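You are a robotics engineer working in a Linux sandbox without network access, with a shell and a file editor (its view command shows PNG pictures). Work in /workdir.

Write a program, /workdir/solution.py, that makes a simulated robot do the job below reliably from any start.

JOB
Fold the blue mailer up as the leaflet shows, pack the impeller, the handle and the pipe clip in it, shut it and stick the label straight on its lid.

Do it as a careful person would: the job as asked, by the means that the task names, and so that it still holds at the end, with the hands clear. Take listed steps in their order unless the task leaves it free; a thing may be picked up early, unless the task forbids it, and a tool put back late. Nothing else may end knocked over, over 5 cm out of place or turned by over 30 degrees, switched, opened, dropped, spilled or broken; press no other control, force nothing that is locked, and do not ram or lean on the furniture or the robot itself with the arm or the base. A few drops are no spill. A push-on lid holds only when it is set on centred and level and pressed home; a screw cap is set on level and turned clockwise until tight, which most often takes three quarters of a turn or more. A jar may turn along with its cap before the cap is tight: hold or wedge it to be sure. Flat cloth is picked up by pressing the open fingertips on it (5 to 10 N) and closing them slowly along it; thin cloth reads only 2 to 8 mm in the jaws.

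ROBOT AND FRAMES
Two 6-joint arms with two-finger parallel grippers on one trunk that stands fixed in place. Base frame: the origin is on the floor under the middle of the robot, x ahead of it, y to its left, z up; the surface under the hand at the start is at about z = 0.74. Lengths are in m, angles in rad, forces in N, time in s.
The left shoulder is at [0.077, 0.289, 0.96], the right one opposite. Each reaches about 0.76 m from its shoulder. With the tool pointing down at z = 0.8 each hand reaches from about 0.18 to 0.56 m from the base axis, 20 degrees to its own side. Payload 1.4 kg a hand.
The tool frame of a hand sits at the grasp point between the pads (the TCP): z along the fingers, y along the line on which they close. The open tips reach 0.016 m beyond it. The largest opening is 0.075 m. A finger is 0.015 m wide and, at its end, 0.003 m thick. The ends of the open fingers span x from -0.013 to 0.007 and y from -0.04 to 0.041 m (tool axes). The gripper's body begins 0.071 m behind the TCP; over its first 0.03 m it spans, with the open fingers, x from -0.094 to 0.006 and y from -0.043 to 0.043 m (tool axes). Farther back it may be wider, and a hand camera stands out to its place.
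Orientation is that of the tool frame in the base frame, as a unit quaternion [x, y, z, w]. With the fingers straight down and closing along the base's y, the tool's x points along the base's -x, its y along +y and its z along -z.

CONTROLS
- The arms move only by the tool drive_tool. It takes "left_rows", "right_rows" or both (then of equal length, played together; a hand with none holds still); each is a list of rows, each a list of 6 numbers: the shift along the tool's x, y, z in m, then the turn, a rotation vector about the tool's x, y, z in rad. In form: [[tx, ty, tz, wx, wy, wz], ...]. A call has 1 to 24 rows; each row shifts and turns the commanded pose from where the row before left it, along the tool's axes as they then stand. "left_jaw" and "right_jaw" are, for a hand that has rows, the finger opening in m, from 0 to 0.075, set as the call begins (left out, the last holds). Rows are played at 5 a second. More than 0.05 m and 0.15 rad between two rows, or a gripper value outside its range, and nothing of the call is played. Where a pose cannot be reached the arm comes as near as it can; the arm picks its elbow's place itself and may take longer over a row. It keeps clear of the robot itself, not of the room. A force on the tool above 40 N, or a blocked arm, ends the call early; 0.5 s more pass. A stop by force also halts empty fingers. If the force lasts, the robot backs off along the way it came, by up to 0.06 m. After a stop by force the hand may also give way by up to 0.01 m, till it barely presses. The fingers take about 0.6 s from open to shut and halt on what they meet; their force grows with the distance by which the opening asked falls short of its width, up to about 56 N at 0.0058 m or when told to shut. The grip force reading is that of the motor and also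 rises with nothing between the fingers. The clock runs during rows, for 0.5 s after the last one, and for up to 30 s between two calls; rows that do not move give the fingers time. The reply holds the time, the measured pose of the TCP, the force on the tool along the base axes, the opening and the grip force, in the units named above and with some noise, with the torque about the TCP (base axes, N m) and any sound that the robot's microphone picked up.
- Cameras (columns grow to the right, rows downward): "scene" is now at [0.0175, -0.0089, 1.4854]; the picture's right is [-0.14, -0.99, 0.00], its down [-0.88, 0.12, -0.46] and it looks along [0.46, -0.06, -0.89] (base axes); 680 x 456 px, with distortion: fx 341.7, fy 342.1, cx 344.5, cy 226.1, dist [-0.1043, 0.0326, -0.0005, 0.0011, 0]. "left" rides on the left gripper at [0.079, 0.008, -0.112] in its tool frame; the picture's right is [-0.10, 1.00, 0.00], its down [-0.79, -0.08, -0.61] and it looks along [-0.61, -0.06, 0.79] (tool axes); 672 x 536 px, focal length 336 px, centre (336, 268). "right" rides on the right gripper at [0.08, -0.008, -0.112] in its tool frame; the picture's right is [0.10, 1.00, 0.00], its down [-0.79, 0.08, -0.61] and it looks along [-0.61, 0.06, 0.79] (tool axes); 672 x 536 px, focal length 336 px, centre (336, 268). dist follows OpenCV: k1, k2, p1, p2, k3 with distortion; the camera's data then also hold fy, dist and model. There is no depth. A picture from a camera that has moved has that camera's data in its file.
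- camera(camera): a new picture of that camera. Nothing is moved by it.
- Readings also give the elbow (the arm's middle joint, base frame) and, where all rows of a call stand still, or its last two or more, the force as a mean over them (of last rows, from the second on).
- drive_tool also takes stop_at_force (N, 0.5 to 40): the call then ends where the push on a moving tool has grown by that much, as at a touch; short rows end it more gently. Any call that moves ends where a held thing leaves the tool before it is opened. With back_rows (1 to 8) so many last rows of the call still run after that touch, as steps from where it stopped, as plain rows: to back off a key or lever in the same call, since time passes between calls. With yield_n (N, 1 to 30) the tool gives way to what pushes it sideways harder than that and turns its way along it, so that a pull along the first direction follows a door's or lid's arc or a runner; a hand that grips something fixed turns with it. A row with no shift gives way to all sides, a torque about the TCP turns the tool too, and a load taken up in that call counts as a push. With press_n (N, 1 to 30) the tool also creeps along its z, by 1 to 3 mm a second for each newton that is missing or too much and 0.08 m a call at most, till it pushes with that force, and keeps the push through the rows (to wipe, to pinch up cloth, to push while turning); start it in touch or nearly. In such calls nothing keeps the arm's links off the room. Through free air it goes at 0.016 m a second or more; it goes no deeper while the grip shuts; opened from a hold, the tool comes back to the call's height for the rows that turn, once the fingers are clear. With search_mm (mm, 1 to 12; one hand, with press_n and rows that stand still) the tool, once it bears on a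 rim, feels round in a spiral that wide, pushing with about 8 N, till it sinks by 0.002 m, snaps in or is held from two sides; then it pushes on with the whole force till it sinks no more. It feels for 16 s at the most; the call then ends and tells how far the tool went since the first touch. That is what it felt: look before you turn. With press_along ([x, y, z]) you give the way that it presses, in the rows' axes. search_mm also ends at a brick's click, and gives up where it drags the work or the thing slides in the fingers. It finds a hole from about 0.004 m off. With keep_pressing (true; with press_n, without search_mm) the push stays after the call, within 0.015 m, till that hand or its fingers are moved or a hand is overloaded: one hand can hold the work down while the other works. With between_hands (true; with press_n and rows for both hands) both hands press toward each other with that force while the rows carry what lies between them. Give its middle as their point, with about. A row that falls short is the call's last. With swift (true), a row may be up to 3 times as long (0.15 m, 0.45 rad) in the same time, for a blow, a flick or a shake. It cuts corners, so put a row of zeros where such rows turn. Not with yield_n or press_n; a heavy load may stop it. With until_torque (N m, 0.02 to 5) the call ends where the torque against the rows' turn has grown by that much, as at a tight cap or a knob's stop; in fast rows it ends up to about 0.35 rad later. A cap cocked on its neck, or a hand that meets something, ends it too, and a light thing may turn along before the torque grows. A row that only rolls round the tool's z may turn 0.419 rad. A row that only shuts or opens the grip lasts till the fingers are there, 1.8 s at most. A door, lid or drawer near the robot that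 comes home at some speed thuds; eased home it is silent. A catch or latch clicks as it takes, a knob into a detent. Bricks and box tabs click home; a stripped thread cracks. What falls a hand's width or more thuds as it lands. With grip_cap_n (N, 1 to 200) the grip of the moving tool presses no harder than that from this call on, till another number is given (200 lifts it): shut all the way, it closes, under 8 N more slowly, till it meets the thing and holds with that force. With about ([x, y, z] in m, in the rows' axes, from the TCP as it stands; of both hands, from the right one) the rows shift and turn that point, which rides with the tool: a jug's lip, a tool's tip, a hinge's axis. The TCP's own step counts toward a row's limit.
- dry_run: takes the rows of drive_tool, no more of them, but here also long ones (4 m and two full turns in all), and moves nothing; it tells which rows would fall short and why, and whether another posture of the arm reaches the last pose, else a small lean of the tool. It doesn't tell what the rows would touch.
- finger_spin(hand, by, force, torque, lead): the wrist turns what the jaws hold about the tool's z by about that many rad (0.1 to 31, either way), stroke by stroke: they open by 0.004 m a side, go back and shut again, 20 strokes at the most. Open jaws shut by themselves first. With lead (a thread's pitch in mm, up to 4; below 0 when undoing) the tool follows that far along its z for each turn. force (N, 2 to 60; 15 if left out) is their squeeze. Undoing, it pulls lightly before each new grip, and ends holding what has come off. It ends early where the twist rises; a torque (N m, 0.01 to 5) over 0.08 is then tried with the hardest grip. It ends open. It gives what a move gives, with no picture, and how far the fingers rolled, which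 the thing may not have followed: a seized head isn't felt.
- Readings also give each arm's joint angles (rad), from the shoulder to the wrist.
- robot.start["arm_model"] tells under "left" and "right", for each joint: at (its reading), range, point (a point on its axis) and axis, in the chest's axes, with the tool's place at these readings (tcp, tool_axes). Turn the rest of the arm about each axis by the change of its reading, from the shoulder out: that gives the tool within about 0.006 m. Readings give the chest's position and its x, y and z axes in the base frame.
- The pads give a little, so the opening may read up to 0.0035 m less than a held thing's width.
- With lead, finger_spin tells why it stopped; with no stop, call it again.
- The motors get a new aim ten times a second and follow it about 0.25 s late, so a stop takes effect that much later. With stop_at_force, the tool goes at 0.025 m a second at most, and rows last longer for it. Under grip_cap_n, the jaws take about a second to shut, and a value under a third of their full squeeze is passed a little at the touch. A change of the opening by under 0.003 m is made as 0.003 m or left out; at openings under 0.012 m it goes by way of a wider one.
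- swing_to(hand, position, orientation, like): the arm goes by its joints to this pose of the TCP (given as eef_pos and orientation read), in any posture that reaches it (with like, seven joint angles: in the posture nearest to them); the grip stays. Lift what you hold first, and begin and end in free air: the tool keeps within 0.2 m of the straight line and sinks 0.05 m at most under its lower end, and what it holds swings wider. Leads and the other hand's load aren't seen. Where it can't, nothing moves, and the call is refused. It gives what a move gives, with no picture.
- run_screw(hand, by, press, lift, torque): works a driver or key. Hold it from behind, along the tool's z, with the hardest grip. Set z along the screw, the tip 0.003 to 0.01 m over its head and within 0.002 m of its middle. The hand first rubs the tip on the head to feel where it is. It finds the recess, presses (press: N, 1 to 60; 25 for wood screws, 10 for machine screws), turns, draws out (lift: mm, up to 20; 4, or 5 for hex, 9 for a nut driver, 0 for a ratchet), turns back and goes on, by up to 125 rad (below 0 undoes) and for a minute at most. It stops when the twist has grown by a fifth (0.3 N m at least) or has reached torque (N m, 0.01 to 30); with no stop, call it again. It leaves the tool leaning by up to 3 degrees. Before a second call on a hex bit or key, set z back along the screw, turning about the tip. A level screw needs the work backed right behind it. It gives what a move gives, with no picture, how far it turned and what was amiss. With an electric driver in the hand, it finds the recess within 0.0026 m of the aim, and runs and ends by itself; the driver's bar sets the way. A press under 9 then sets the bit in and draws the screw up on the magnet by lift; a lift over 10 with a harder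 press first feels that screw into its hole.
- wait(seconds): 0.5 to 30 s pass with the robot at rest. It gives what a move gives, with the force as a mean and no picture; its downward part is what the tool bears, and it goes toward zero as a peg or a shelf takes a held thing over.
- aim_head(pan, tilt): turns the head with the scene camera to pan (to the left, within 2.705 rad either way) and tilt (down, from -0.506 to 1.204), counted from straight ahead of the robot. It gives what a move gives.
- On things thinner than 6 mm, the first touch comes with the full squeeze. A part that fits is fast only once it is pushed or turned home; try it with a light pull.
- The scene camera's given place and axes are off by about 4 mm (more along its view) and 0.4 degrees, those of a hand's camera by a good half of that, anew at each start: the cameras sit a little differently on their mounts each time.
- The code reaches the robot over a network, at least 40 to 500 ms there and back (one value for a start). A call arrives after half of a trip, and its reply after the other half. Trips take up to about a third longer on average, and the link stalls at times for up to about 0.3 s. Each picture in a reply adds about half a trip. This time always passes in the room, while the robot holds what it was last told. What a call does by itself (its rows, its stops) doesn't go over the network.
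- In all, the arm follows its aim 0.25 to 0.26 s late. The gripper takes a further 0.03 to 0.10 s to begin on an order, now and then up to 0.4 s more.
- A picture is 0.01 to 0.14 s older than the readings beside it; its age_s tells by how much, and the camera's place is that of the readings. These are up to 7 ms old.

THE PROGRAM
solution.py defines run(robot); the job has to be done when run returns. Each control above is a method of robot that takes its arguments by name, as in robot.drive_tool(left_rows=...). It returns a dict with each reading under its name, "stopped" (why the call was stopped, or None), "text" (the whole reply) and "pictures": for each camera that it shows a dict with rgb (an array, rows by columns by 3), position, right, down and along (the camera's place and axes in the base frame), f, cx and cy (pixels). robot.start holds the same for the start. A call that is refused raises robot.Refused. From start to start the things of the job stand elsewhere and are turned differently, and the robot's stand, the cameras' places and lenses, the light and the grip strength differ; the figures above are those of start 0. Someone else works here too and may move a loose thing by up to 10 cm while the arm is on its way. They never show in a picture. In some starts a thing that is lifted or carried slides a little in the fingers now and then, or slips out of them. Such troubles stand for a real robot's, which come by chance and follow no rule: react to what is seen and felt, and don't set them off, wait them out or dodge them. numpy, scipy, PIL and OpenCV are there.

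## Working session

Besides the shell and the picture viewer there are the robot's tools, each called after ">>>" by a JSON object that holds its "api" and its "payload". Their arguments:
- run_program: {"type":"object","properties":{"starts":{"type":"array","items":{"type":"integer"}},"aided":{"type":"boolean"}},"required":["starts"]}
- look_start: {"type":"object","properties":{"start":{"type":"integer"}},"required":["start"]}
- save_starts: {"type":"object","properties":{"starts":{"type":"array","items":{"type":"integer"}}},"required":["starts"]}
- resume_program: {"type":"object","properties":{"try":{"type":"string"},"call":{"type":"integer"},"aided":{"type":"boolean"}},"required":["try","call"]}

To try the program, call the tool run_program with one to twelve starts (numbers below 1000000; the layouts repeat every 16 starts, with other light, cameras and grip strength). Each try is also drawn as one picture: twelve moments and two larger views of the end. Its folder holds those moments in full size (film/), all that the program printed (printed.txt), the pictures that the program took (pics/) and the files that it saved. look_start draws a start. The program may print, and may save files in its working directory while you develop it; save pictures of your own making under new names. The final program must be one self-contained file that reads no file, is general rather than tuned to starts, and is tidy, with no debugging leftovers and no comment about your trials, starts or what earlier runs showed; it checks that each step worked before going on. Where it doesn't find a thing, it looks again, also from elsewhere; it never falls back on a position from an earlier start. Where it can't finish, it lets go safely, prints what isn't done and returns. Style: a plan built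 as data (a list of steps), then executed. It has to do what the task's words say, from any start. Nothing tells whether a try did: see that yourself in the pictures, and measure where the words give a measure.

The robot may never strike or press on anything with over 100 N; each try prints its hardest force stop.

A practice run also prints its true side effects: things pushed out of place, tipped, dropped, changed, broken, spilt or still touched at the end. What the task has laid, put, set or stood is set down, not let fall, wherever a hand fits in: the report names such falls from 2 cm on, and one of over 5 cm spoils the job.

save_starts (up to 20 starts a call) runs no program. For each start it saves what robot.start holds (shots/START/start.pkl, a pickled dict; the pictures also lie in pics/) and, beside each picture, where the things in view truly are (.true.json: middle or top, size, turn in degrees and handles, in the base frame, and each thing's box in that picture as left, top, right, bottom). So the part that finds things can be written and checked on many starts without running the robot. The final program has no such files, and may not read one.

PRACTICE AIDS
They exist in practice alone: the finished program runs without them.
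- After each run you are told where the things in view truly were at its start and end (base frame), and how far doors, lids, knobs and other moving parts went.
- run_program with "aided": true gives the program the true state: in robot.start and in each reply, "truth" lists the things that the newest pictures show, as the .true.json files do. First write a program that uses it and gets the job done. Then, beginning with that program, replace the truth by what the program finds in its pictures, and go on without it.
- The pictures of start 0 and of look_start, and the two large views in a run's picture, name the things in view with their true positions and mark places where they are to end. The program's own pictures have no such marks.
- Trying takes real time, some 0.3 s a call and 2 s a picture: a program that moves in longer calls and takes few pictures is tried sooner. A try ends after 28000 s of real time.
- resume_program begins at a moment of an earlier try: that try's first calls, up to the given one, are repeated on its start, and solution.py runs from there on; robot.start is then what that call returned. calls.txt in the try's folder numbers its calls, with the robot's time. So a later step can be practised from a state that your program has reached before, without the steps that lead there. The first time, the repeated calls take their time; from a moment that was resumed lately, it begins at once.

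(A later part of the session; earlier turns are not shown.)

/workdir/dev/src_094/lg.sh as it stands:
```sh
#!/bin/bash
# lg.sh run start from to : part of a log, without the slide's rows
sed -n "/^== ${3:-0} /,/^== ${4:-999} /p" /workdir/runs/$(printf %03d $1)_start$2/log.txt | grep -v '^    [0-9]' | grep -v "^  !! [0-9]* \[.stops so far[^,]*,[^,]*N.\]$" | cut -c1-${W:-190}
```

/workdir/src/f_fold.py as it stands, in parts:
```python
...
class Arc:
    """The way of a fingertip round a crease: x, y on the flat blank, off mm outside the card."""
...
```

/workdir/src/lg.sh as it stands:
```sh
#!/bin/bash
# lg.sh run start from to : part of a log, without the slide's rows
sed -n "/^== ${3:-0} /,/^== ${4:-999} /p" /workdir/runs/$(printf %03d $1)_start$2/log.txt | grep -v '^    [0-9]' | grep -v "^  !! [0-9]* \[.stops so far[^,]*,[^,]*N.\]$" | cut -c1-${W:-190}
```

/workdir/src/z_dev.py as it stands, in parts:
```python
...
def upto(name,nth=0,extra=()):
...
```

```bash
cd /workdir/src; cat d_track.py
```

```text
# ---------------------------------------------------------------- seeing

class View:
    """A picture with its lens, its colours evened out, and the camera's pose."""

    def __init__(self, name, picture):
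        self.name = name
        self.focus = np.array([picture["f"], picture.get("fy", picture["f"])])
        self.centre = np.array([picture["cx"], picture["cy"]])
        self.dist = np.array(picture.get("dist", np.zeros(5)))
        axes = np.c_[picture["right"], picture["down"], picture["along"]]
        self.told = pose(picture["position"], Rotation.from_matrix(axes).as_matrix())
        self.pose = self.told
        rgb = cv2.GaussianBlur(np.asarray(picture["rgb"]).astype(np.float32), (0, 0), 0.6)
        spread = (rgb.max(2) - rgb.min(2)) / (rgb.max(2) + 1)
        grey = rgb[(spread < 0.3) & (rgb.mean(2) > 70)]
        white = np.median(grey / grey.mean(1)[:, None], 0) if len(grey) > 2000 else np.ones(3)
        self.rgb = rgb / white.astype(np.float32)
        self.blue = self.rgb[..., 2] - self.rgb[..., 0]
        self.tint = self.blue / (self.rgb[..., 2] + self.rgb[..., 0] + 20)
        self.hidden = np.zeros(self.blue.shape, np.uint8)

    @property
    def eye(self):
        return self.pose[:3, 3]

    def depth(self, points):
        return (points - self.eye) @ self.pose[:3, 2]

    def project(self, points):
        local = (points - self.eye) @ self.pose[:3, :3]
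        x, y = (local[:, :2] / np.maximum(local[:, 2:], 0.005)).T
        k1, k2, p1, p2, k3 = self.dist
        r = np.minimum(x * x + y * y, 2.0)
        gain = 1 + k1 * r + k2 * r * r + k3 * r ** 3
        flat = np.c_[x * gain + 2 * p1 * x * y + p2 * (r + 2 * x * x),
                     y * gain + p1 * (r + 2 * y * y) + 2 * p2 * x * y]
        return flat * self.focus + self.centre

    def hide(self, hulls):
        """Mark what the robot's own parts cover."""
        self.hidden[:] = 0
        for corners in hulls:
            corners = corners[self.depth(corners) > 0.015]
            if len(corners) > 2:
                outline = cv2.convexHull(np.clip(self.project(corners), -9000, 9000).astype(np.int32))
                cv2.fillConvexPoly(self.hidden, outline, 1)
        self.hidden = cv2.dilate(self.hidden, np.ones((7, 7), np.uint8))

    def weigh(self):
        """A coarse map: 1 where the picture is blue, -1 where it isn't, 0 where it can't tell."""
        self.shrink = 4 if self.name in HANDS else 2
        evidence = np.clip((self.tint - 0.17) / 0.08, -1, 1) * (1 - self.hidden)
        evidence[(evidence < 0) & (self.rgb.max(2) < 45)] = 0
        self.evidence = cv2.resize(evidence, None, fx=1 / self.shrink, fy=1 / self.shrink, interpolation=cv2.INTER_AREA)

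    def paint(self, mask, corners):
        """Add a convex polygon to a mask of the coarse map's size."""
        depth = self.depth(corners) - 0.02
        if depth.min() < 0:
            after, beyond = np.roll(corners, -1, 0), np.roll(depth, -1)
            cuts = corners + (after - corners) * (depth / (depth - beyond + 1e-12))[:, None]
            corners = np.stack([corners, cuts], 1)[np.c_[depth >= 0, depth * beyond < 0]]
        if len(corners) > 2:
            pixels = (self.project(corners) + 0.5) / self.shrink - 0.5
            cv2.fillConvexPoly(mask, np.round(pixels * 8).astype(np.int32), 1, shift=3)

    def sample(self, image, pixels, outside=0.0, order=1):
        return map_coordinates(image, [pixels[..., 1], pixels[..., 0]], order=order, cval=outside)

    def covered(self, pixels):
        return self.sample(self.hidden, pixels, 1, 0) > 0

    def blue_ends(self, pixels, normals, radius):
        """How far along each normal the blue ends, the nearest such place within radius, or nan."""
        steps = np.arange(-np.ceil(radius.max()) - 3, np.ceil(radius.max()) + 3.1, 0.5)
        line = pixels[:, None] + normals[:, None] * steps[None, :, None]
        blue, tint, covered = self.sample(self.blue, line), self.sample(self.tint, line), self.covered(line)
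        n = len(steps)

        def at(values, k):
            return values[:, 6 + k:n - 6 + k]

        inside = (at(blue, -3) + at(blue, -5)) / 2
        good = (at(tint, -4) > 0.22) & (at(tint, -6) > 0.22) & ~at(covered, -4) & ~at(covered, 4)
        good &= np.minimum(at(tint, 2), at(tint, 4)) < 0.55 * at(tint, -5)
        good &= np.minimum(at(blue, 2), at(blue, 4)) < 0.5 * inside
        slope = [at(blue, k - 1) - at(blue, k + 1) for k in (-1, 0, 1)]
        good &= (slope[1] >= slope[0]) & (slope[1] > slope[2]) & (slope[1] > 0.17 * inside)
        found = steps[6:-6] + 0.25 * (slope[0] - slope[2]) / np.minimum(slope[0] - 2 * slope[1] + slope[2], -1e-3)
        found = np.where(good & (np.abs(steps[6:-6]) <= radius[:, None]), found, np.inf)
        best = found[np.arange(len(found)), np.abs(found).argmin(1)]
        return np.where(np.isfinite(best), best, np.nan)


PLACE = np.arange(3)
ANGLE = {name: 3 + k for k, name in enumerate(CREASES)}
OFFSET = {hand: 3 + len(CREASES) + 6 * k + np.arange(6) for k, hand in enumerate(HANDS)}
MOUNT = {name: 15 + len(CREASES) + 6 * k + np.arange(6) for k, name in enumerate(HANDS + ("scene",))}
PLAY = np.array([6, 5, 7, 6, 4, 4]) * 1e-3


class Tracker:
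    """A Kalman filter over the mailer's place and creases and the errors of arms and cameras.

    It fits the outlines of the panels to the edges of the blue in a picture."""

    def __init__(self, arms):
        self.arms = arms
        sigma = np.full(MOUNT["scene"][-1] + 1, 0.3 * DEG)
        for hand in HANDS:
            sigma[OFFSET[hand]] = 0.02, 0.025, 0.025, 0.025, 0.035, 0.04
            sigma[MOUNT[hand]] = [0.002] * 3 + [0.25 * DEG] * 3
        sigma[MOUNT["scene"]] = [0.003, 0.003, 0.005] + [0.35 * DEG] * 3
        self.x, self.cov = np.zeros(len(sigma)), np.diag(sigma ** 2)
        self.seen_at = {hand: (arms[hand].q, arms[hand].load) for hand in HANDS}
        self.holder = self.held_at = None
        self.laden, self.settled = set(), set()

    @property
    def frame(self):
        return pose((*self.x[:2], TABLE), turn((0, 0, self.x[2])))

    @property
    def creases(self):
        return self.x[3:3 + len(CREASES)]

    @property
    def poses(self):
        return panel_poses(self.frame, self.creases)

    def posed(self, name, *degrees):
        """The pose that a panel would have with its crease, and those of its forebears, at these angles."""
        angles, crease = self.creases.copy(), name
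        for value in degrees:
            angles[CREASES.index(crease)], crease = value * DEG, PANELS[crease].parent
        return panel_poses(self.frame, angles)[name]

    def distance(self, points, frame=None):
        """How far points are from the card, with the mailer as it lies or in another frame."""
        gaps = []
        for name, m in panel_poses(self.frame if frame is None else frame, self.creases).items():
            local = carry(inverse(m), points)
            beside = np.maximum((local @ PANELS[name].normals.T - PANELS[name].reach).max(1), 0)
            gaps.append(np.hypot(beside, local[:, 2]))
        return np.min(gaps, 0) - CARD / 2

    def angle(self, name):
        return self.x[ANGLE[name]] / DEG

    def doubt(self, name):
        return np.sqrt(self.cov[ANGLE[name], ANGLE[name]]) / DEG

    def loosen(self, index, sigma):
        self.cov[index, index] += np.square(sigma)

    def expect(self, name, degrees, within):
        k = ANGLE[name]
        self.cov[k, :] = self.cov[:, k] = 0
        self.x[k], self.cov[k, k] = degrees * DEG, (within * DEG) ** 2

    def settle(self, name, degrees, within):
        """Note that a crease has its last shape."""
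        self.expect(name, degrees, within)
        self.settled.add(name)

    def shaken(self, mm, degrees):
        self.loosen(PLACE, (mm * MM, mm * MM, degrees * DEG))

    def ride(self, hand):
        """From now on the mailer moves with this hand, or with none."""
        self.holder, self.held_at = hand, hand and self.arms[hand].q

    def follow_holder(self):
        if self.holder:
            arm = self.arms[self.holder]
            before, now = (arm.chain(q + arm.offset)[0] for q in (self.held_at, arm.q))
            spin = turn_of(now[:3, :3] @ before[:3, :3].T)[2]
            self.x[:2] = (now[:3, 3] + turn((0, 0, spin)) @ (self.frame - before)[:3, 3])[:2]
            self.x[2] += spin
            self.held_at = arm.q

    def place_camera(self, view):
        """Put the view where the camera truly is; returns the axes and points of the arm's joints."""
        mount = self.x[MOUNT[view.name]]
        view.pose = view.told @ pose(mount[:3], turn(mount[3:]))
        for hand, arm in self.arms.items():
            arm.offset = self.x[OFFSET[hand]]
        if view.name in HANDS:
            arm = self.arms[view.name]
            true, points, axes = arm.chain(arm.q + arm.offset)
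            view.pose = true @ inverse(arm.chain(arm.q)[0]) @ view.pose
            return axes, points

    def prepare(self, view, *hulls):
        if view.name in HANDS:
            arm, (q, load) = self.arms[view.name], self.seen_at[view.name]
            self.loosen(OFFSET[view.name], PLAY * min(1.3, 0.15 + np.linalg.norm(arm.q - q) / 0.5))
            self.loosen(OFFSET[view.name], np.minimum(0.012, 0.25 * np.abs(arm.load - load)))
            self.seen_at[view.name] = arm.q, arm.load
        self.place_camera(view)
        plinth = np.array(list(product((0, PLINTH[0] + 0.008), np.linspace(-0.46, 0.46, 9), PLINTH[1:])))
        hulls = [*hulls] if view.name in HANDS else [*hulls, plinth]
        for hand, arm in self.arms.items():
            parts, camera = arm.hulls()
            hulls += parts[:3] if hand == view.name else parts + [camera]
        view.hide(hulls)
        view.weigh()

    def outline(self, view, wanted=slice(None)):
        """The rim points that should show as edges: index, place, pixel, normal, pixels per metre."""
        poses = self.poses
        index = np.arange(len(RIM))[wanted]
        m = np.array(list(poses.values()))[RIM_PANEL[index]]
        points = np.einsum("nij,nj->ni", m[:, :3, :3], RIM[index]) + m[:, :3, 3]
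        out, face = np.einsum("nij,nj->ni", m[:, :3, :3], RIM_OUT[index]), m[:, :3, 2]
        sight = view.eye - points
        far = np.linalg.norm(sight, axis=1)
        sight /= far[:, None]
        facing = (face * sight).sum(1)
        points = points + face * np.sign(facing)[:, None] * CARD / 2
        across = np.cross(np.cross(out, face), sight)
        across *= (np.sign((across * out).sum(1)) / (np.linalg.norm(across, axis=1) + 1e-9))[:, None]
        pixels = view.project(points)
        along = view.project(points + np.cross(out, face) * MM) - pixels
        normals = along[:, ::-1] * (1, -1) / (np.linalg.norm(along, axis=1)[:, None] + 1e-9)
        scale = ((view.project(points + across * MM) - pixels) * normals).sum(1) / MM
        normals *= np.sign(scale)[:, None]
        scale = np.abs(scale)
        gap = across * (3 / (scale + 1e-9))[:, None]
        ok = (view.depth(points) > 0.03) & (np.abs(facing) > 0.12) & ~view.covered(pixels)
        ok &= np.abs(first_hit(poses, view.eye, points - gap) - 1) * far < 0.001 + 5 / (scale * np.abs(facing) + 1e-9)
        behind = first_hit(poses, view.eye, points + gap)
        ok &= np.isinf(behind) | (RIM_CUT[index] & ((out * sight).sum(1) * CARD * scale > 1.2) & (behind > 1))
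        return index[ok], points[ok], pixels[ok], normals[ok], (across * scale[:, None])[ok]

    def slopes(self, view, index, points, gain):
        """How each edge moves in the picture with each unknown."""
        moment = np.cross(points, gain)

        def turning(axes, pivots):
            return moment @ axes.T + gain @ np.cross(pivots, axes).T

        poses, jac = self.poses, np.zeros((len(index), len(self.x)))
        jac[:, :2] = gain[:, :2]
        jac[:, 2:3] = turning(np.array([[0, 0, 1.0]]), self.frame[:3, 3])
        axes = np.array([poses[n][:3, :3] @ PANELS[n].axis for n in CREASES])
        pivots = np.array([carry(poses[n], PANELS[n].point) for n in CREASES])
        jac[:, 3:3 + len(CREASES)] = turning(axes, pivots) * RIM_MOVED[index]
        if view.name in HANDS:
            jac[:, OFFSET[view.name]] = -turning(*self.place_camera(view))
        jac[:, MOUNT[view.name]] = -np.c_[gain @ view.pose[:3, :3], turning(view.pose[:3, :3].T, view.eye)]
        return jac

    def fit(self, view, wanted=slice(None), rounds=9):
        """Update from one picture. Returns, for the rim points in view, their index and whether they match."""
        start, prior = self.x.copy(), np.linalg.inv(self.cov)
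        information = prior
        for k in range(rounds):
            self.place_camera(view)
            index, points, pixels, normals, gain = self.outline(view, wanted)
            if len(index) < 8:
                return index, np.zeros(len(index), bool)
            jac, scale = self.slopes(view, index, points, gain), np.linalg.norm(gain, axis=1)
            noise = np.hypot(0.5, scale * np.where(RIM_CUT[index], 0.5, 1.2) * MM)
            spread = np.sqrt(((jac @ self.cov) * jac).sum(1)) * 0.6 ** k
            miss = view.blue_ends(pixels, normals, np.clip(3 * spread, 1.5 + 2 * noise, 45))
            ok = np.isfinite(miss)
            step, loose = np.zeros(len(start)), np.hypot(noise, 0.6 * spread)[ok]
            for _ in range(4):
                weight = 0.25 / noise[ok] ** 2 / (1 + ((miss[ok] - jac[ok] @ step) / loose) ** 2) ** 2
                weight *= (noise[ok] / loose) ** 1
                information = prior + jac[ok].T @ (weight[:, None] * jac[ok])
                step = np.linalg.solve(information, jac[ok].T @ (weight * miss[ok]) + prior @ (start - self.x))
            self.x = self.x + step
        self.cov = np.linalg.inv(information)
        self.place_camera(view)
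        return index, np.abs(np.nan_to_num(miss, nan=99)) < 0.7 + 1.5 * noise

    def overlap(self, view, k=None, steps=(0,)):
        """How well the panels cover the blue and nothing else, with unknown k changed by each of the steps."""
        poses, still = self.poses, np.zeros(view.evidence.shape, np.uint8)
        corners = {name: carry(m, PANELS[name].corners) for name, m in poses.items()}
        crease = CREASES[k - 3] if k is not None and k > 2 else None
        moving = [name for name in PANELS if crease is None or hangs_on(name, crease)]
        for name in PANELS.keys() - moving:
            view.paint(still, corners[name])
        scores = []
        for step in steps:
            if crease:
                panel = PANELS[crease]
                change = pivot(carry(poses[crease], panel.point), poses[crease][:3, :3] @ panel.axis * step)
            else:
                change = pivot(self.frame[:3, 3], (0, 0, step)) if k == 2 else pose(np.eye(3)[k or 0] * step)
            mask = still.copy()
            for name in moving:
                view.paint(mask, carry(change, corners[name]))
            scores.append(cv2.sumElems(view.evidence * mask)[0])
        return np.array(scores)

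    def agreement(self, view):
        """The share of blue where the mailer should show bare, or 1 if little of it is in view."""
        masks = np.zeros((2, *view.evidence.shape), np.uint8)
        for name, m in self.poses.items():
            view.paint(masks[int(name in self.laden)], carry(m, PANELS[name].corners))
        seen = view.evidence[masks[0] > masks[1]]
        return (np.maximum(seen, 0).sum() + 100) / (np.abs(seen).sum() + 100)

    def relocate(self, view, xs, ys, yaws):
        """Search the mailer, folded as it is, from a grid of places. Returns how well it fits there."""
        def score(place):
            self.x[PLACE] = place
            return self.overlap(view)[0]

        def climb(place):
            for size in (1, 0.5, 0.25, 0.12):
                steps = size * np.vstack([np.zeros(3), np.diag([0.03, 0.03, 0.25]), -np.diag([0.03, 0.03, 0.25])])
                for _ in range(6):
                    k = np.argmax([score(place + step) for step in steps])
                    place = place + steps[k]
                    if k == 0:
                        break
            return place

        starts = sorted(product(xs, ys, np.multiply(yaws, DEG)), key=score)[-8:]
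        self.x[PLACE] = max((climb(np.array(place)) for place in starts), key=score)
        self.x[2] = (self.x[2] + np.pi) % (2 * np.pi) - np.pi
        self.cov[PLACE, :] = self.cov[:, PLACE] = 0
        self.shaken(8, 3)
        self.update(view)
        return self.agreement(view)

    def search_near(self, view, reach=0.06, swing=15):
        """Search the mailer round the place where it should be, so many metres and degrees either way."""
        x, y, yaw = (self.x[PLACE] + np.outer((-1, 0, 1), (reach, reach, swing * DEG))).T
        return self.relocate(view, x, y, yaw / DEG)

    def surprise(self, view):
        """The one change of the place or of a crease that explains the blue best: gain, unknown, new value."""
        options = []
        for k in (*PLACE, *(ANGLE[name] for name in CREASES if name not in self.settled)):
            if k < 2:
                steps = np.array([-25, -16, -10, -5, 5, 10, 16, 25]) * MM
            elif k == 2:
                steps = np.array([-9, -5, -2.5, 2.5, 5, 9]) * DEG
            else:
                steps = np.array([-100, -80, -60, -45, -33, -24, -16, -10, -5, 5, 10, 16, 24, 33, 45, 60, 80]) * DEG
                steps = steps[np.abs(self.x[k] + steps - 66 * DEG) < 80 * DEG]
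            scores = self.overlap(view, k, np.r_[0, steps])
            gains = scores[1:] - scores[0] - 8 * np.log1p(steps ** 2 / self.cov[k, k]) - 10 * np.abs(steps)
            options.append((gains.max(), k, self.x[k] + steps[gains.argmax()]))
        return max(options)

    def update(self, view):
        """Update from one picture, giving up beliefs that it plainly contradicts. Returns as fit does."""
        start, cov = self.x.copy(), self.cov.copy()
        result = self.fit(view)
        for _ in range(4):
            gain, k, value = self.surprise(view)
            if gain < 0:
                break
            kept, score = (self.x, self.cov), self.overlap(view)[0] + result[1].sum()
            start[k], cov[k, :], cov[:, k] = value, 0, 0
            cov[k, k] = (4 * MM if k < 2 else 2 * DEG if k == 2 else 5 * DEG) ** 2
            self.x, self.cov = start.copy(), cov.copy()
            other = self.fit(view)
            if self.overlap(view)[0] + other[1].sum() < score + 20:
                self.x, self.cov = kept
                self.place_camera(view)
                break
            result = other
        return result

    def find(self, view, name, low, high):
        """Search a crease's angle between two bounds; returns how many points of its outline show."""
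        moved = RIM_MOVED[:, CREASES.index(name)]
        before, scores = self.angle(name), {}
        self.fit(view, ~moved, 6)
        for degrees in np.arange(low, high + 1, 1.5):
            self.x[ANGLE[name]] = degrees * DEG
            index, _, pixels, normals, gain = self.outline(view, moved)
            if len(index):
                radius = 1.5 + 2.5 * MM * np.linalg.norm(gain, axis=1)
                near = np.nan_to_num(1 - (view.blue_ends(pixels, normals, radius) / radius) ** 2)
                scores[degrees] = (near - 0.25).sum()
        if not scores or max(scores.values()) < 3:
            self.expect(name, before, (high - low) / 4)
            return 0
        self.expect(name, max(scores, key=scores.get), 3)
        index, match = self.fit(view)
        return int(match[moved[index]].sum())
```

```bash
cd /workdir/src; cat mk.py; ls x; cat > x/e1.py <<'EOF'
VERBOSE=1
_f=Arc.follow
DEV=upto('fold_ear',1)
EOF
sed -i 's|if VERBOSE: self.rig.call(.camera.,camera=self.hand); self.rig.show(f"   arc|if VERBOSE: self.rig.picture("scene"); self.rig.picture(self.hand); self.rig.show(f"   arc|' f_fold.py; grep -n VERBOSE f_fold.py; ./mk.py x/e1.py 100:129:286 100:133:292 100:135:330; W=200 ./lg.sh 100 124 21 29 | head -60
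```

```text
#!/usr/bin/env python3
"mk.py exp.py [run:start:call[:step] ...]: build a dev solution, optionally resuming at stages of earlier runs"
import sys,glob,zlib,base64,pickle,os,py_compile
os.chdir('/workdir/src'); s=''.join(open(f).read() for f in sorted(glob.glob('[a-y]_*.py')))+open('z_dev.py').read()+open('x/com.py').read()+open(sys.argv[1]).read()
r=[]
for a in sys.argv[2:]:
    n,st,call,*k=a.split(':'); d=f'../runs/{int(n):03d}_start{st}'; b=open(f'{d}/ck{call}.pkl','rb').read(); r.append((base64.b64encode(zlib.compress(b)),int(k[0]) if k else None))
    print('resume',os.path.basename(d),pickle.loads(b)[1]['rig']['n'],'step',pickle.loads(b)[0])
open('../solution.py','w').write(s+f'\nRESUME={r!r}\n'); py_compile.compile('../solution.py',doraise=True)
all.py
com.py
l1.py
l2.py
l3.py
look.py
p1.py
p2.py
s1.py
t.py
x1.py
x2.py
x3.py
x4.py
x5.py
x6.py
x7.py
x8.py
101:            if VERBOSE: self.rig.picture("scene"); self.rig.picture(self.hand); self.rig.show(f"   arc {aimed:.0f} now {now:.0f} b{beyond:.0f}", self.hand)
113:VERBOSE = 0
resume 100_start129 286 step 15
resume 100_start133 292 step 15
resume 100_start135 330 step 14
== 21 hold_wall left @400 t=748
wall held #402 l:[13.7 77.4 23.6] F[4 1 4] j8.8/31 box(422,63,-4,t6) e(5,8,1) front=90
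== 22 let_front_go right @402 t=751
== 23 make_way @406 t=756
  look409 scene 148/275 jump 5 agree 0.98
carried #409 l:[12.8 82.4 17.8] F[2 0 8] j8.8/30 box(392,183,-2,t2) e(8,9,1) 
  look412 scene 144/268 jump 0 agree 0.97
carried #412 l:[12.3 82.5 16.6] F[3 0 9] j8.8/31 box(400,188,-1) e(9,10,0) 
== 24 fold_ear right back @412 t=765
  look415 right 70/137 jump 6 agree 0.98
  arc 148 now 149 b-0 shift[ 0.   0.6 -2.8] #426 r:[ 31.8 -56.3  22.6] F[-5 -2  2] j0.0/41 rbe=157
  measure right back ear likely 86 -> 93.2+-1.1 true 93.4 #431 box(400,188,-1) e(9,11,-0) rbe=93
== 25 fold_ear right front @431 t=809
  arc 148 now 151 b-1 shift[ 1.  -0.5 -0.6] #446 r:[-37.5 -56.4  38.8] F[-4 -5  2] j0.0/41 rfe=151
  measure right front ear likely 87 -> 87.6+-1.2 true 90.4 #451 rfe=90
== 26 curl_wall right 90 15 @451 t=850
  look454 right 117/249 jump 7 agree 0.98
up #461 r:[ -2.5 -92.5 118.5] F[ 0 -1 -2] j0.0/41 box(403,192,0,t1) e(9,9,1) ri=5 ro=88 rt=6
== 27 wipe_wall right @464 t=876
wipe 57 48 [-0.7 -0.  -0.5] #466 r:[ -4.2 -70.8  68.4] F[-2 -7  4] j47.9/0 box(403,194,0) e(10,9,2) rfe=92 ri=12 ro=90 rt=72
wipe 56 38 [-0.7 -0.  -1.6] #468 r:[ -4.1 -73.   62.3] F[ -4 -10   5] j38.0/1 box(403,195,0) e(10,8,2) ri=10 rt=91
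EXC 27 @469 the right inner wall doesn't go down ['wipe_wall']
Trouble in folding the right side wall: the right inner wall doesn't go down.
  check 1 0 1460 1468 0.95 #484 rfe=90 ri=5 ro=50 rt=55
  look483 right 102/234 jump 9 agree 0.94
stock front85/89.4 back91/? lid-1/1.0 tuck1/1.0 lo89/89.6 lt90/90.3 li89/89.1 lfe90/89.5 lbe90/89.5 lw2/5.9 ro63/? rt-14/? ri3/? rfe88/? rbe93/? rw-0/? #485 box(403,197,0) e(9,8,1) lt=90
== 21 hold_wall left @485 t=922
  check 0 0 1775 1876 0.94 #489 box(403,197,0) e(9,8,1) 
  look488 left 95/188 jump 9 agree 0.96
wall gripped #493 l:[-24.3  86.1  51.5] F[ 2 -1  0] j9.0/34 li=91
== 22 let_front_go right @495 t=938
== 23 make_way @495 t=938
carried #498 l:[-19.7  85.2  50.8] F[-3  1 12] j9.0/33 box(401,192,-2) e(7,7,1) 
== 24 fold_ear right back @498 t=941
== 25 fold_ear right front @498 t=941
== 26 curl_wall right 90 15 @498 t=941
up #508 r:[ -0.3 -92.2 120. ] F[ 1  0 -3] j0.0/42 box(396,191,-3) e(7,8,2) ro=61
== 27 wipe_wall right @511 t=968 r-res [ -1.5  28.9  -3.   53.2  43.6 -20.2]
wipe 57 48 [ 0.5 -0.  -8.8] #513 r:[ -4.9 -46.9  82.2] F[-2 -5  3] j48.3/0 ri=9 ro=86 rt=93
EXC 27 @514 the right inner wall doesn't go down ['wipe_wall']
Trouble in folding the right side wall: the right inner wall doesn't go down.
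stock front85/88.7 back91/? lid-2/-0.1 tuck1/0.9 lo89/89.6 lt90/88.5 li89/90.9 lfe90/89.5 lbe90/89.5 lw2/5.9 ro51/? rt30/? ri29/? rfe88/? rbe93/? rw-0/? #529 box(388,193,0) e(7,7,1) lt=88 lid=-0
== 21 hold_wall left @529 t=1011
wall gripped #536 l:[-24.5  85.3  51.3] F[ 0 -1  0] j9.2/18 li=92
== 22 let_front_go right @538 t=1023
== 23 make_way @538 t=1023
carried #541 l:[-23.7  86.2  49.3] F[-3 -1 14] j9.2/18 box(402,190,-1) e(7,7,1) 
== 24 fold_ear right back @541 t=1026
== 25 fold_ear right front @541 t=1026
== 26 curl_wall right 90 15 @541 t=1026
== 27 wipe_wall right @546 t=1039
wipe 57 48 [-1.8 -0.  -2.5] #548 r:[ -1.2 -69.4  71.6] F[-2 -6  4] j48.3/1 box(402,191,-1) e(8,7,2) ri=6 ro=90 rt=70
wipe 56 38 [-3.1 -0.  -4.7] #550 r:[ -1.4 -70.3  64.3] F[-3 -8  3] j38.4/1 ri=8 rt=86
EXC 27 @551 the right inner wall doesn't go down ['wipe_wall']
Trouble in folding the right side wall: the right inner wall doesn't go down.
  !! 555 ['stopped in row 2 (left hand): the force on the tool passed its limit at 40 N (the readings are from after the stop); the commanded pose is now the measured one']
stock front85/88.3 back90/? lid-3/-1.0 tuck1/0.9 lo89/89.6 lt90/87.0 li89/92.4 lfe90/89.5 lbe89/89.5 lw2/5.9 ro51/? rt32/? ri31/? rfe87/? rbe93/? rw-1/? #566 box(390,194,3) e(7,8,0) 
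== 21 hold_wall left @566 t=1082
wall gripped #573 l:[-21.   86.1  50.5] F[-3  0  1] j9.2/18 box(391,193,3) e(6,9,0) li=94 lt=86
== 22 let_front_go right @575 t=1094
```

>>> {"api": "resume_program", "payload": {"try": "100_start129", "call": 286, "aided": true}}

```text
start 129: the program ran to its end; ended at 740 s after 40 calls; force stops 0; side effects: wp mailer front is still touched; picture: runs/101_start129/film.png
truly, at the start (base frame, m): blue mailer middle [0.305, -0.021, 0.741], turned -112.0 degrees; impeller middle [0.258, 0.278, 0.748], turned -168.0 degrees; blue mailer inside top [0.309, -0.023, 0.743], turned -112.0 degrees; handle middle [0.361, 0.253, 0.748], turned 154.0 degrees; pipe clip middle [0.545, 0.149, 0.748], turned -111.0 degrees; label middle [0.518, -0.318, 0.815], turned -99.0 degrees; blue mailer right outer wall middle [0.259, -0.135, 0.741], turned to -0.0 degrees (shut 90.0, open 0.0); blue mailer right back ear middle [0.346, -0.157, 0.741], turned to 0.0 degrees (shut 90.0, open 0.0); blue mailer right wall top middle [0.245, -0.169, 0.741], turned to 0.0 degrees (shut 90.0, open 0.0); blue mailer back wall middle [0.389, -0.056, 0.741], turned to -0.0 degrees (shut 90.0, open 0.0); blue mailer right inner wall middle [0.231, -0.203, 0.741], turned to 0.0 degrees (shut 90.0, open 0.0); blue mailer right front ear middle [0.181, -0.089, 0.741], turned to -0.0 degrees (shut 90.0, open 0.0); blue mailer right lid wing middle [0.432, -0.184, 0.741], turned to 0.0 degrees (shut 90.0, open 0.0); blue mailer front wall middle [0.222, 0.013, 0.741], turned to 0.0 degrees (shut 90.0, open 0.0); blue mailer lid middle [0.471, -0.09, 0.741], turned to -0.0 degrees (shut 90.0, open 0.0); blue mailer left back ear middle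 [0.43, 0.047, 0.741], turned to 0.0 degrees (shut 90.0, open 0.0)
truly, at the end (base frame, m): blue mailer middle [0.412, 0.073, 0.741], turned -91.0 degrees; impeller middle [0.442, 0.407, 0.748], turned 21.0 degrees; blue mailer inside top [0.416, 0.073, 0.743], turned -91.0 degrees; handle middle [0.351, 0.41, 0.748], turned 99.0 degrees; pipe clip middle [0.541, 0.413, 0.748], turned -170.0 degrees; label middle [0.518, -0.318, 0.815], turned -99.0 degrees; blue mailer front wall middle [0.354, 0.074, 0.775], turned to 86.3 degrees (shut 90.0, open 0.0); blue mailer right front ear middle [0.353, -0.036, 0.774], turned to 1.0 degrees (shut 90.0, open 0.0); blue mailer left lid wing middle [0.508, 0.174, 0.858], turned to 6.6 degrees (shut 90.0, open 0.0); blue mailer right outer wall middle [0.411, -0.049, 0.742], turned to 0.2 degrees (shut 90.0, open 0.0); blue mailer left back ear middle [0.458, 0.159, 0.781], turned to 85.9 degrees (shut 90.0, open 0.0); blue mailer left front ear middle [0.355, 0.184, 0.774], turned to 0.0 degrees (shut 90.0, open 0.0); blue mailer back wall middle [0.48, 0.072, 0.774], turned to 70.2 degrees (shut 90.0, open 0.0); blue mailer right wall top middle [0.41, -0.087, 0.742], turned to -0.0 degrees (shut 90.0, open 0.0); blue mailer right back ear middle [0.48, -0.038, 0.771], turned to -5.4 degrees (shut 90.0, open 0.0); blue mailer lid middle [0.51, 0.072, 0.858], turned to 0.9 degrees (shut 90.0, open 0.0)
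truly, parts that move: blue mailer right outer wall turns from 90 (shut) to 0 (open) degrees: -0 at the start, -0 to 1.9 on the way, 0.2 at the end; blue mailer right back ear turns from 90 (shut) to 0 (open) degrees: 0 at the start, -19.1 to 0.1 on the way, -5.4 at the end; blue mailer right wall top turns from 90 (shut) to 0 (open) degrees: 0 at the start, -0.1 to 0.4 on the way, -0 at the end; blue mailer back wall turns from 90 (shut) to 0 (open) degrees: -0 at the start, -0 to 144.7 on the way, 70.2 at the end; blue mailer right inner wall turns from 90 (shut) to 0 (open) degrees: 0 at the start, 0 to 0.1 on the way, 0 at the end; blue mailer right front ear turns from 90 (shut) to 0 (open) degrees: -0 at the start, -0 to 1.8 on the way, 1 at the end; blue mailer right lid wing turns from 90 (shut) to 0 (open) degrees: 0 at the start, 0 to 0.1 on the way, 0.1 at the end; blue mailer front wall turns from 90 (shut) to 0 (open) degrees: 0 at the start, 0 to 97.8 on the way, 86.3 at the end
END 16 326
```

>>> {"api": "resume_program", "payload": {"try": "100_start133", "call": 292, "aided": true}}

```text
start 133: the program ran to its end; ended at 653 s after 40 calls; force stops 0; side effects: wp mailer front is still touched; picture: runs/102_start133/film.png
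truly, at the start (base frame, m): blue mailer middle [0.327, -0.083, 0.741], turned -104.0 degrees; impeller middle [0.507, 0.085, 0.748], turned 26.0 degrees; blue mailer inside top [0.331, -0.084, 0.743], turned -104.0 degrees; handle middle [0.43, 0.287, 0.748], turned 113.0 degrees; pipe clip middle [0.514, 0.286, 0.748], turned 140.0 degrees; label middle [0.462, -0.372, 0.815], turned -58.0 degrees; blue mailer right back ear middle [0.386, -0.212, 0.741], turned to 0.0 degrees (shut 90.0, open 0.0); blue mailer right outer wall middle [0.297, -0.202, 0.741], turned to -0.0 degrees (shut 90.0, open 0.0); blue mailer right wall top middle [0.288, -0.238, 0.741], turned to 0.0 degrees (shut 90.0, open 0.0); blue mailer back wall middle [0.415, -0.105, 0.741], turned to -0.0 degrees (shut 90.0, open 0.0); blue mailer right inner wall middle [0.279, -0.274, 0.741], turned to 0.0 degrees (shut 90.0, open 0.0); blue mailer right lid wing middle [0.476, -0.226, 0.741], turned to 0.0 degrees (shut 90.0, open 0.0); blue mailer right front ear middle [0.213, -0.168, 0.741], turned to -0.0 degrees (shut 90.0, open 0.0); blue mailer lid middle [0.501, -0.127, 0.741], turned to -0.0 degrees (shut 90.0, open 0.0); blue mailer front wall middle [0.239, -0.061, 0.741], turned to 0.0 degrees (shut 90.0, open 0.0); label feeder middle [0.494, -0.352, 0.777], turned -58.0 degrees
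truly, at the end (base frame, m): blue mailer middle [0.426, 0.067, 0.741], turned -90.0 degrees; impeller middle [0.443, 0.409, 0.748], turned -57.0 degrees; blue mailer inside top [0.43, 0.067, 0.743], turned -90.0 degrees; handle middle [0.352, 0.409, 0.748], turned 95.0 degrees; pipe clip middle [0.537, 0.409, 0.748], turned 116.0 degrees; label middle [0.462, -0.372, 0.815], turned -58.0 degrees; blue mailer front wall middle [0.366, 0.067, 0.775], turned to 84.3 degrees (shut 90.0, open 0.0); blue mailer right front ear middle [0.367, -0.043, 0.774], turned to 1.0 degrees (shut 90.0, open 0.0); blue mailer left lid wing middle [0.512, 0.169, 0.861], turned to 5.4 degrees (shut 90.0, open 0.0); blue mailer right outer wall middle [0.427, -0.055, 0.742], turned to 0.2 degrees (shut 90.0, open 0.0); blue mailer left back ear middle [0.467, 0.154, 0.78], turned to 85.1 degrees (shut 90.0, open 0.0); blue mailer left front ear middle [0.366, 0.177, 0.774], turned to 0.0 degrees (shut 90.0, open 0.0); blue mailer back wall middle [0.492, 0.067, 0.774], turned to 74.9 degrees (shut 90.0, open 0.0); blue mailer lid middle [0.514, 0.067, 0.86], turned to 0.9 degrees (shut 90.0, open 0.0); blue mailer right wall top middle [0.427, -0.093, 0.742], turned to -0.1 degrees (shut 90.0, open 0.0); blue mailer left outer wall middle [0.426, 0.19, 0.741], turned to -0.0 degrees (shut 90.0, open 0.0)
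truly, parts that move: blue mailer right back ear turns from 90 (shut) to 0 (open) degrees: 0 at the start, -27.8 to 0 on the way, -9.8 at the end; blue mailer right outer wall turns from 90 (shut) to 0 (open) degrees: -0 at the start, -0 to 1.3 on the way, 0.2 at the end; blue mailer right wall top turns from 90 (shut) to 0 (open) degrees: 0 at the start, -0.1 to 0.4 on the way, -0.1 at the end; blue mailer back wall turns from 90 (shut) to 0 (open) degrees: -0 at the start, -0 to 148.1 on the way, 74.9 at the end; blue mailer right inner wall turns from 90 (shut) to 0 (open) degrees: 0 at the start, 0 to 0.1 on the way, 0 at the end; blue mailer right lid wing turns from 90 (shut) to 0 (open) degrees: 0 at the start, 0 to 0.1 on the way, 0.1 at the end; blue mailer right front ear turns from 90 (shut) to 0 (open) degrees: -0 at the start, -0 to 1.4 on the way, 1 at the end; blue mailer lid turns from 90 (shut) to 0 (open) degrees: -0 at the start, -1 to 8 on the way, 0.9 at the end
END 16 332
```

```bash
cd /workdir/runs; cut -c1-170 101_start129/log.txt; cut -c1-170 102_start133/log.txt; cd ../src; ./sh.py 101:129 3 0.8 $(ls ../runs/101_start129 | grep look | sed 's/look//; s/.pkl//' | awk 'NR>1 && NR%2==1 {printf "%dp ", $1}' | cut -d' ' -f1-9)
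```

```text
== 15 fold_ear left back @286 t=672
   arc -9 now -11 b4 #294 l:[ 72.5 123.4  20.1] F[ 6  1 -3] j0.0/39 lbe=-3
   arc 11 now 11 b-0 #297 l:[ 56.8 122.2  22.1] F[ 7  1 -3] j0.0/38 back=88 lbe=11
   arc 33 now 31 b1 #300 l:[ 43.9 120.6  23.6] F[ 6  2 -2] j0.0/38 back=95 lbe=27
   arc 53 now 36 b-3 #303 l:[ 42.4 116.1  24.4] F[ 5  5 -3] j0.0/38 lbe=28
   arc 58 now 57 b-2 #306 l:[ 32.6 108.7  24.8] F[ 4  4 -2] j0.0/38 back=93 lbe=51
   arc 79 now 90 b13 #309 l:[ 8.6 92.6 21.6] F[ 2  2 -3] j0.0/38 back=81 lbe=86
   arc 112 now 114 b2 #312 l:[19.6 74.7 22. ] F[0 3 2] j0.0/38 lbe=110
   arc 134 now 132 b-0 #315 l:[27.1 64.6 22.7] F[-4  2  3] j0.0/38 back=74 lbe=128
   arc 142 now 141 b0 #318 l:[30.  59.6 22.2] F[-3  2  3] j0.0/38 lbe=137
   arc 146 now 148 b-1 #321 l:[34.3 57.  24.6] F[-3  1  3] j0.0/39 back=70 lbe=144
  arc 146 now 148 b-1 shift[ 0.2 -0.6 -0.6] #321 l:[34.3 57.  24.6] F[-3  1  3] j0.0/39 
  measure left back ear likely 85 -> 86.0+-0.7 true 85.9 #326 lbe=86
== 16 stop @326 t=740
END 16 326
== 15 fold_ear left back @292 t=597
   arc -15 now -19 b1 #300 l:[ 75.3 119.4  20.4] F[ 6  1 -2] j0.0/38 lbe=-6
   arc 3 now 3 b-0 #303 l:[ 61.4 121.8  21.2] F[ 6  0 -3] j0.0/38 lbe=8
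   arc 25 now 24 b-3 #306 l:[ 48.5 118.7  23.5] F[ 5  1 -3] j0.0/38 back=96 lbe=21
   arc 46 now 26 b3 #309 l:[ 45.3 123.8  22.5] F[ 6  3 -3] j0.0/38 box(426,67,0) e(-5,2,-0) 
   arc 48 now 37 b-1 #312 l:[ 40.1 117.7  22.6] F[ 6  5 -2] j0.0/39 back=94 lbe=33
   arc 59 now 77 b10 #315 l:[ 12.7 103.1  19.1] F[ 3  2 -3] j0.0/38 back=92 lbe=74
   arc 99 now 102 b4 #318 l:[16.1 82.8 21.5] F[0 3 2] j0.0/38 back=86 lbe=99
   arc 124 now 123 b-3 #321 l:[25.9 71.3 22.8] F[-3  3  4] j0.0/39 back=78 lbe=116
   arc 138 now 139 b-0 #324 l:[28.7 61.1 23.6] F[-3  2  3] j0.0/39 back=76 lbe=134
   arc 144 now 147 b0 #327 l:[31.8 57.1 21.7] F[-4  1  3] j0.0/38 lbe=143
  arc 144 now 147 b0 shift[-4.4 -1.  -1.6] #327 l:[31.8 57.1 21.7] F[-4  1  3] j0.0/38 
  measure left back ear likely 84 -> 85.9+-0.6 true 85.1 #332 lbe=85
== 16 stop @332 t=653
END 16 332
```

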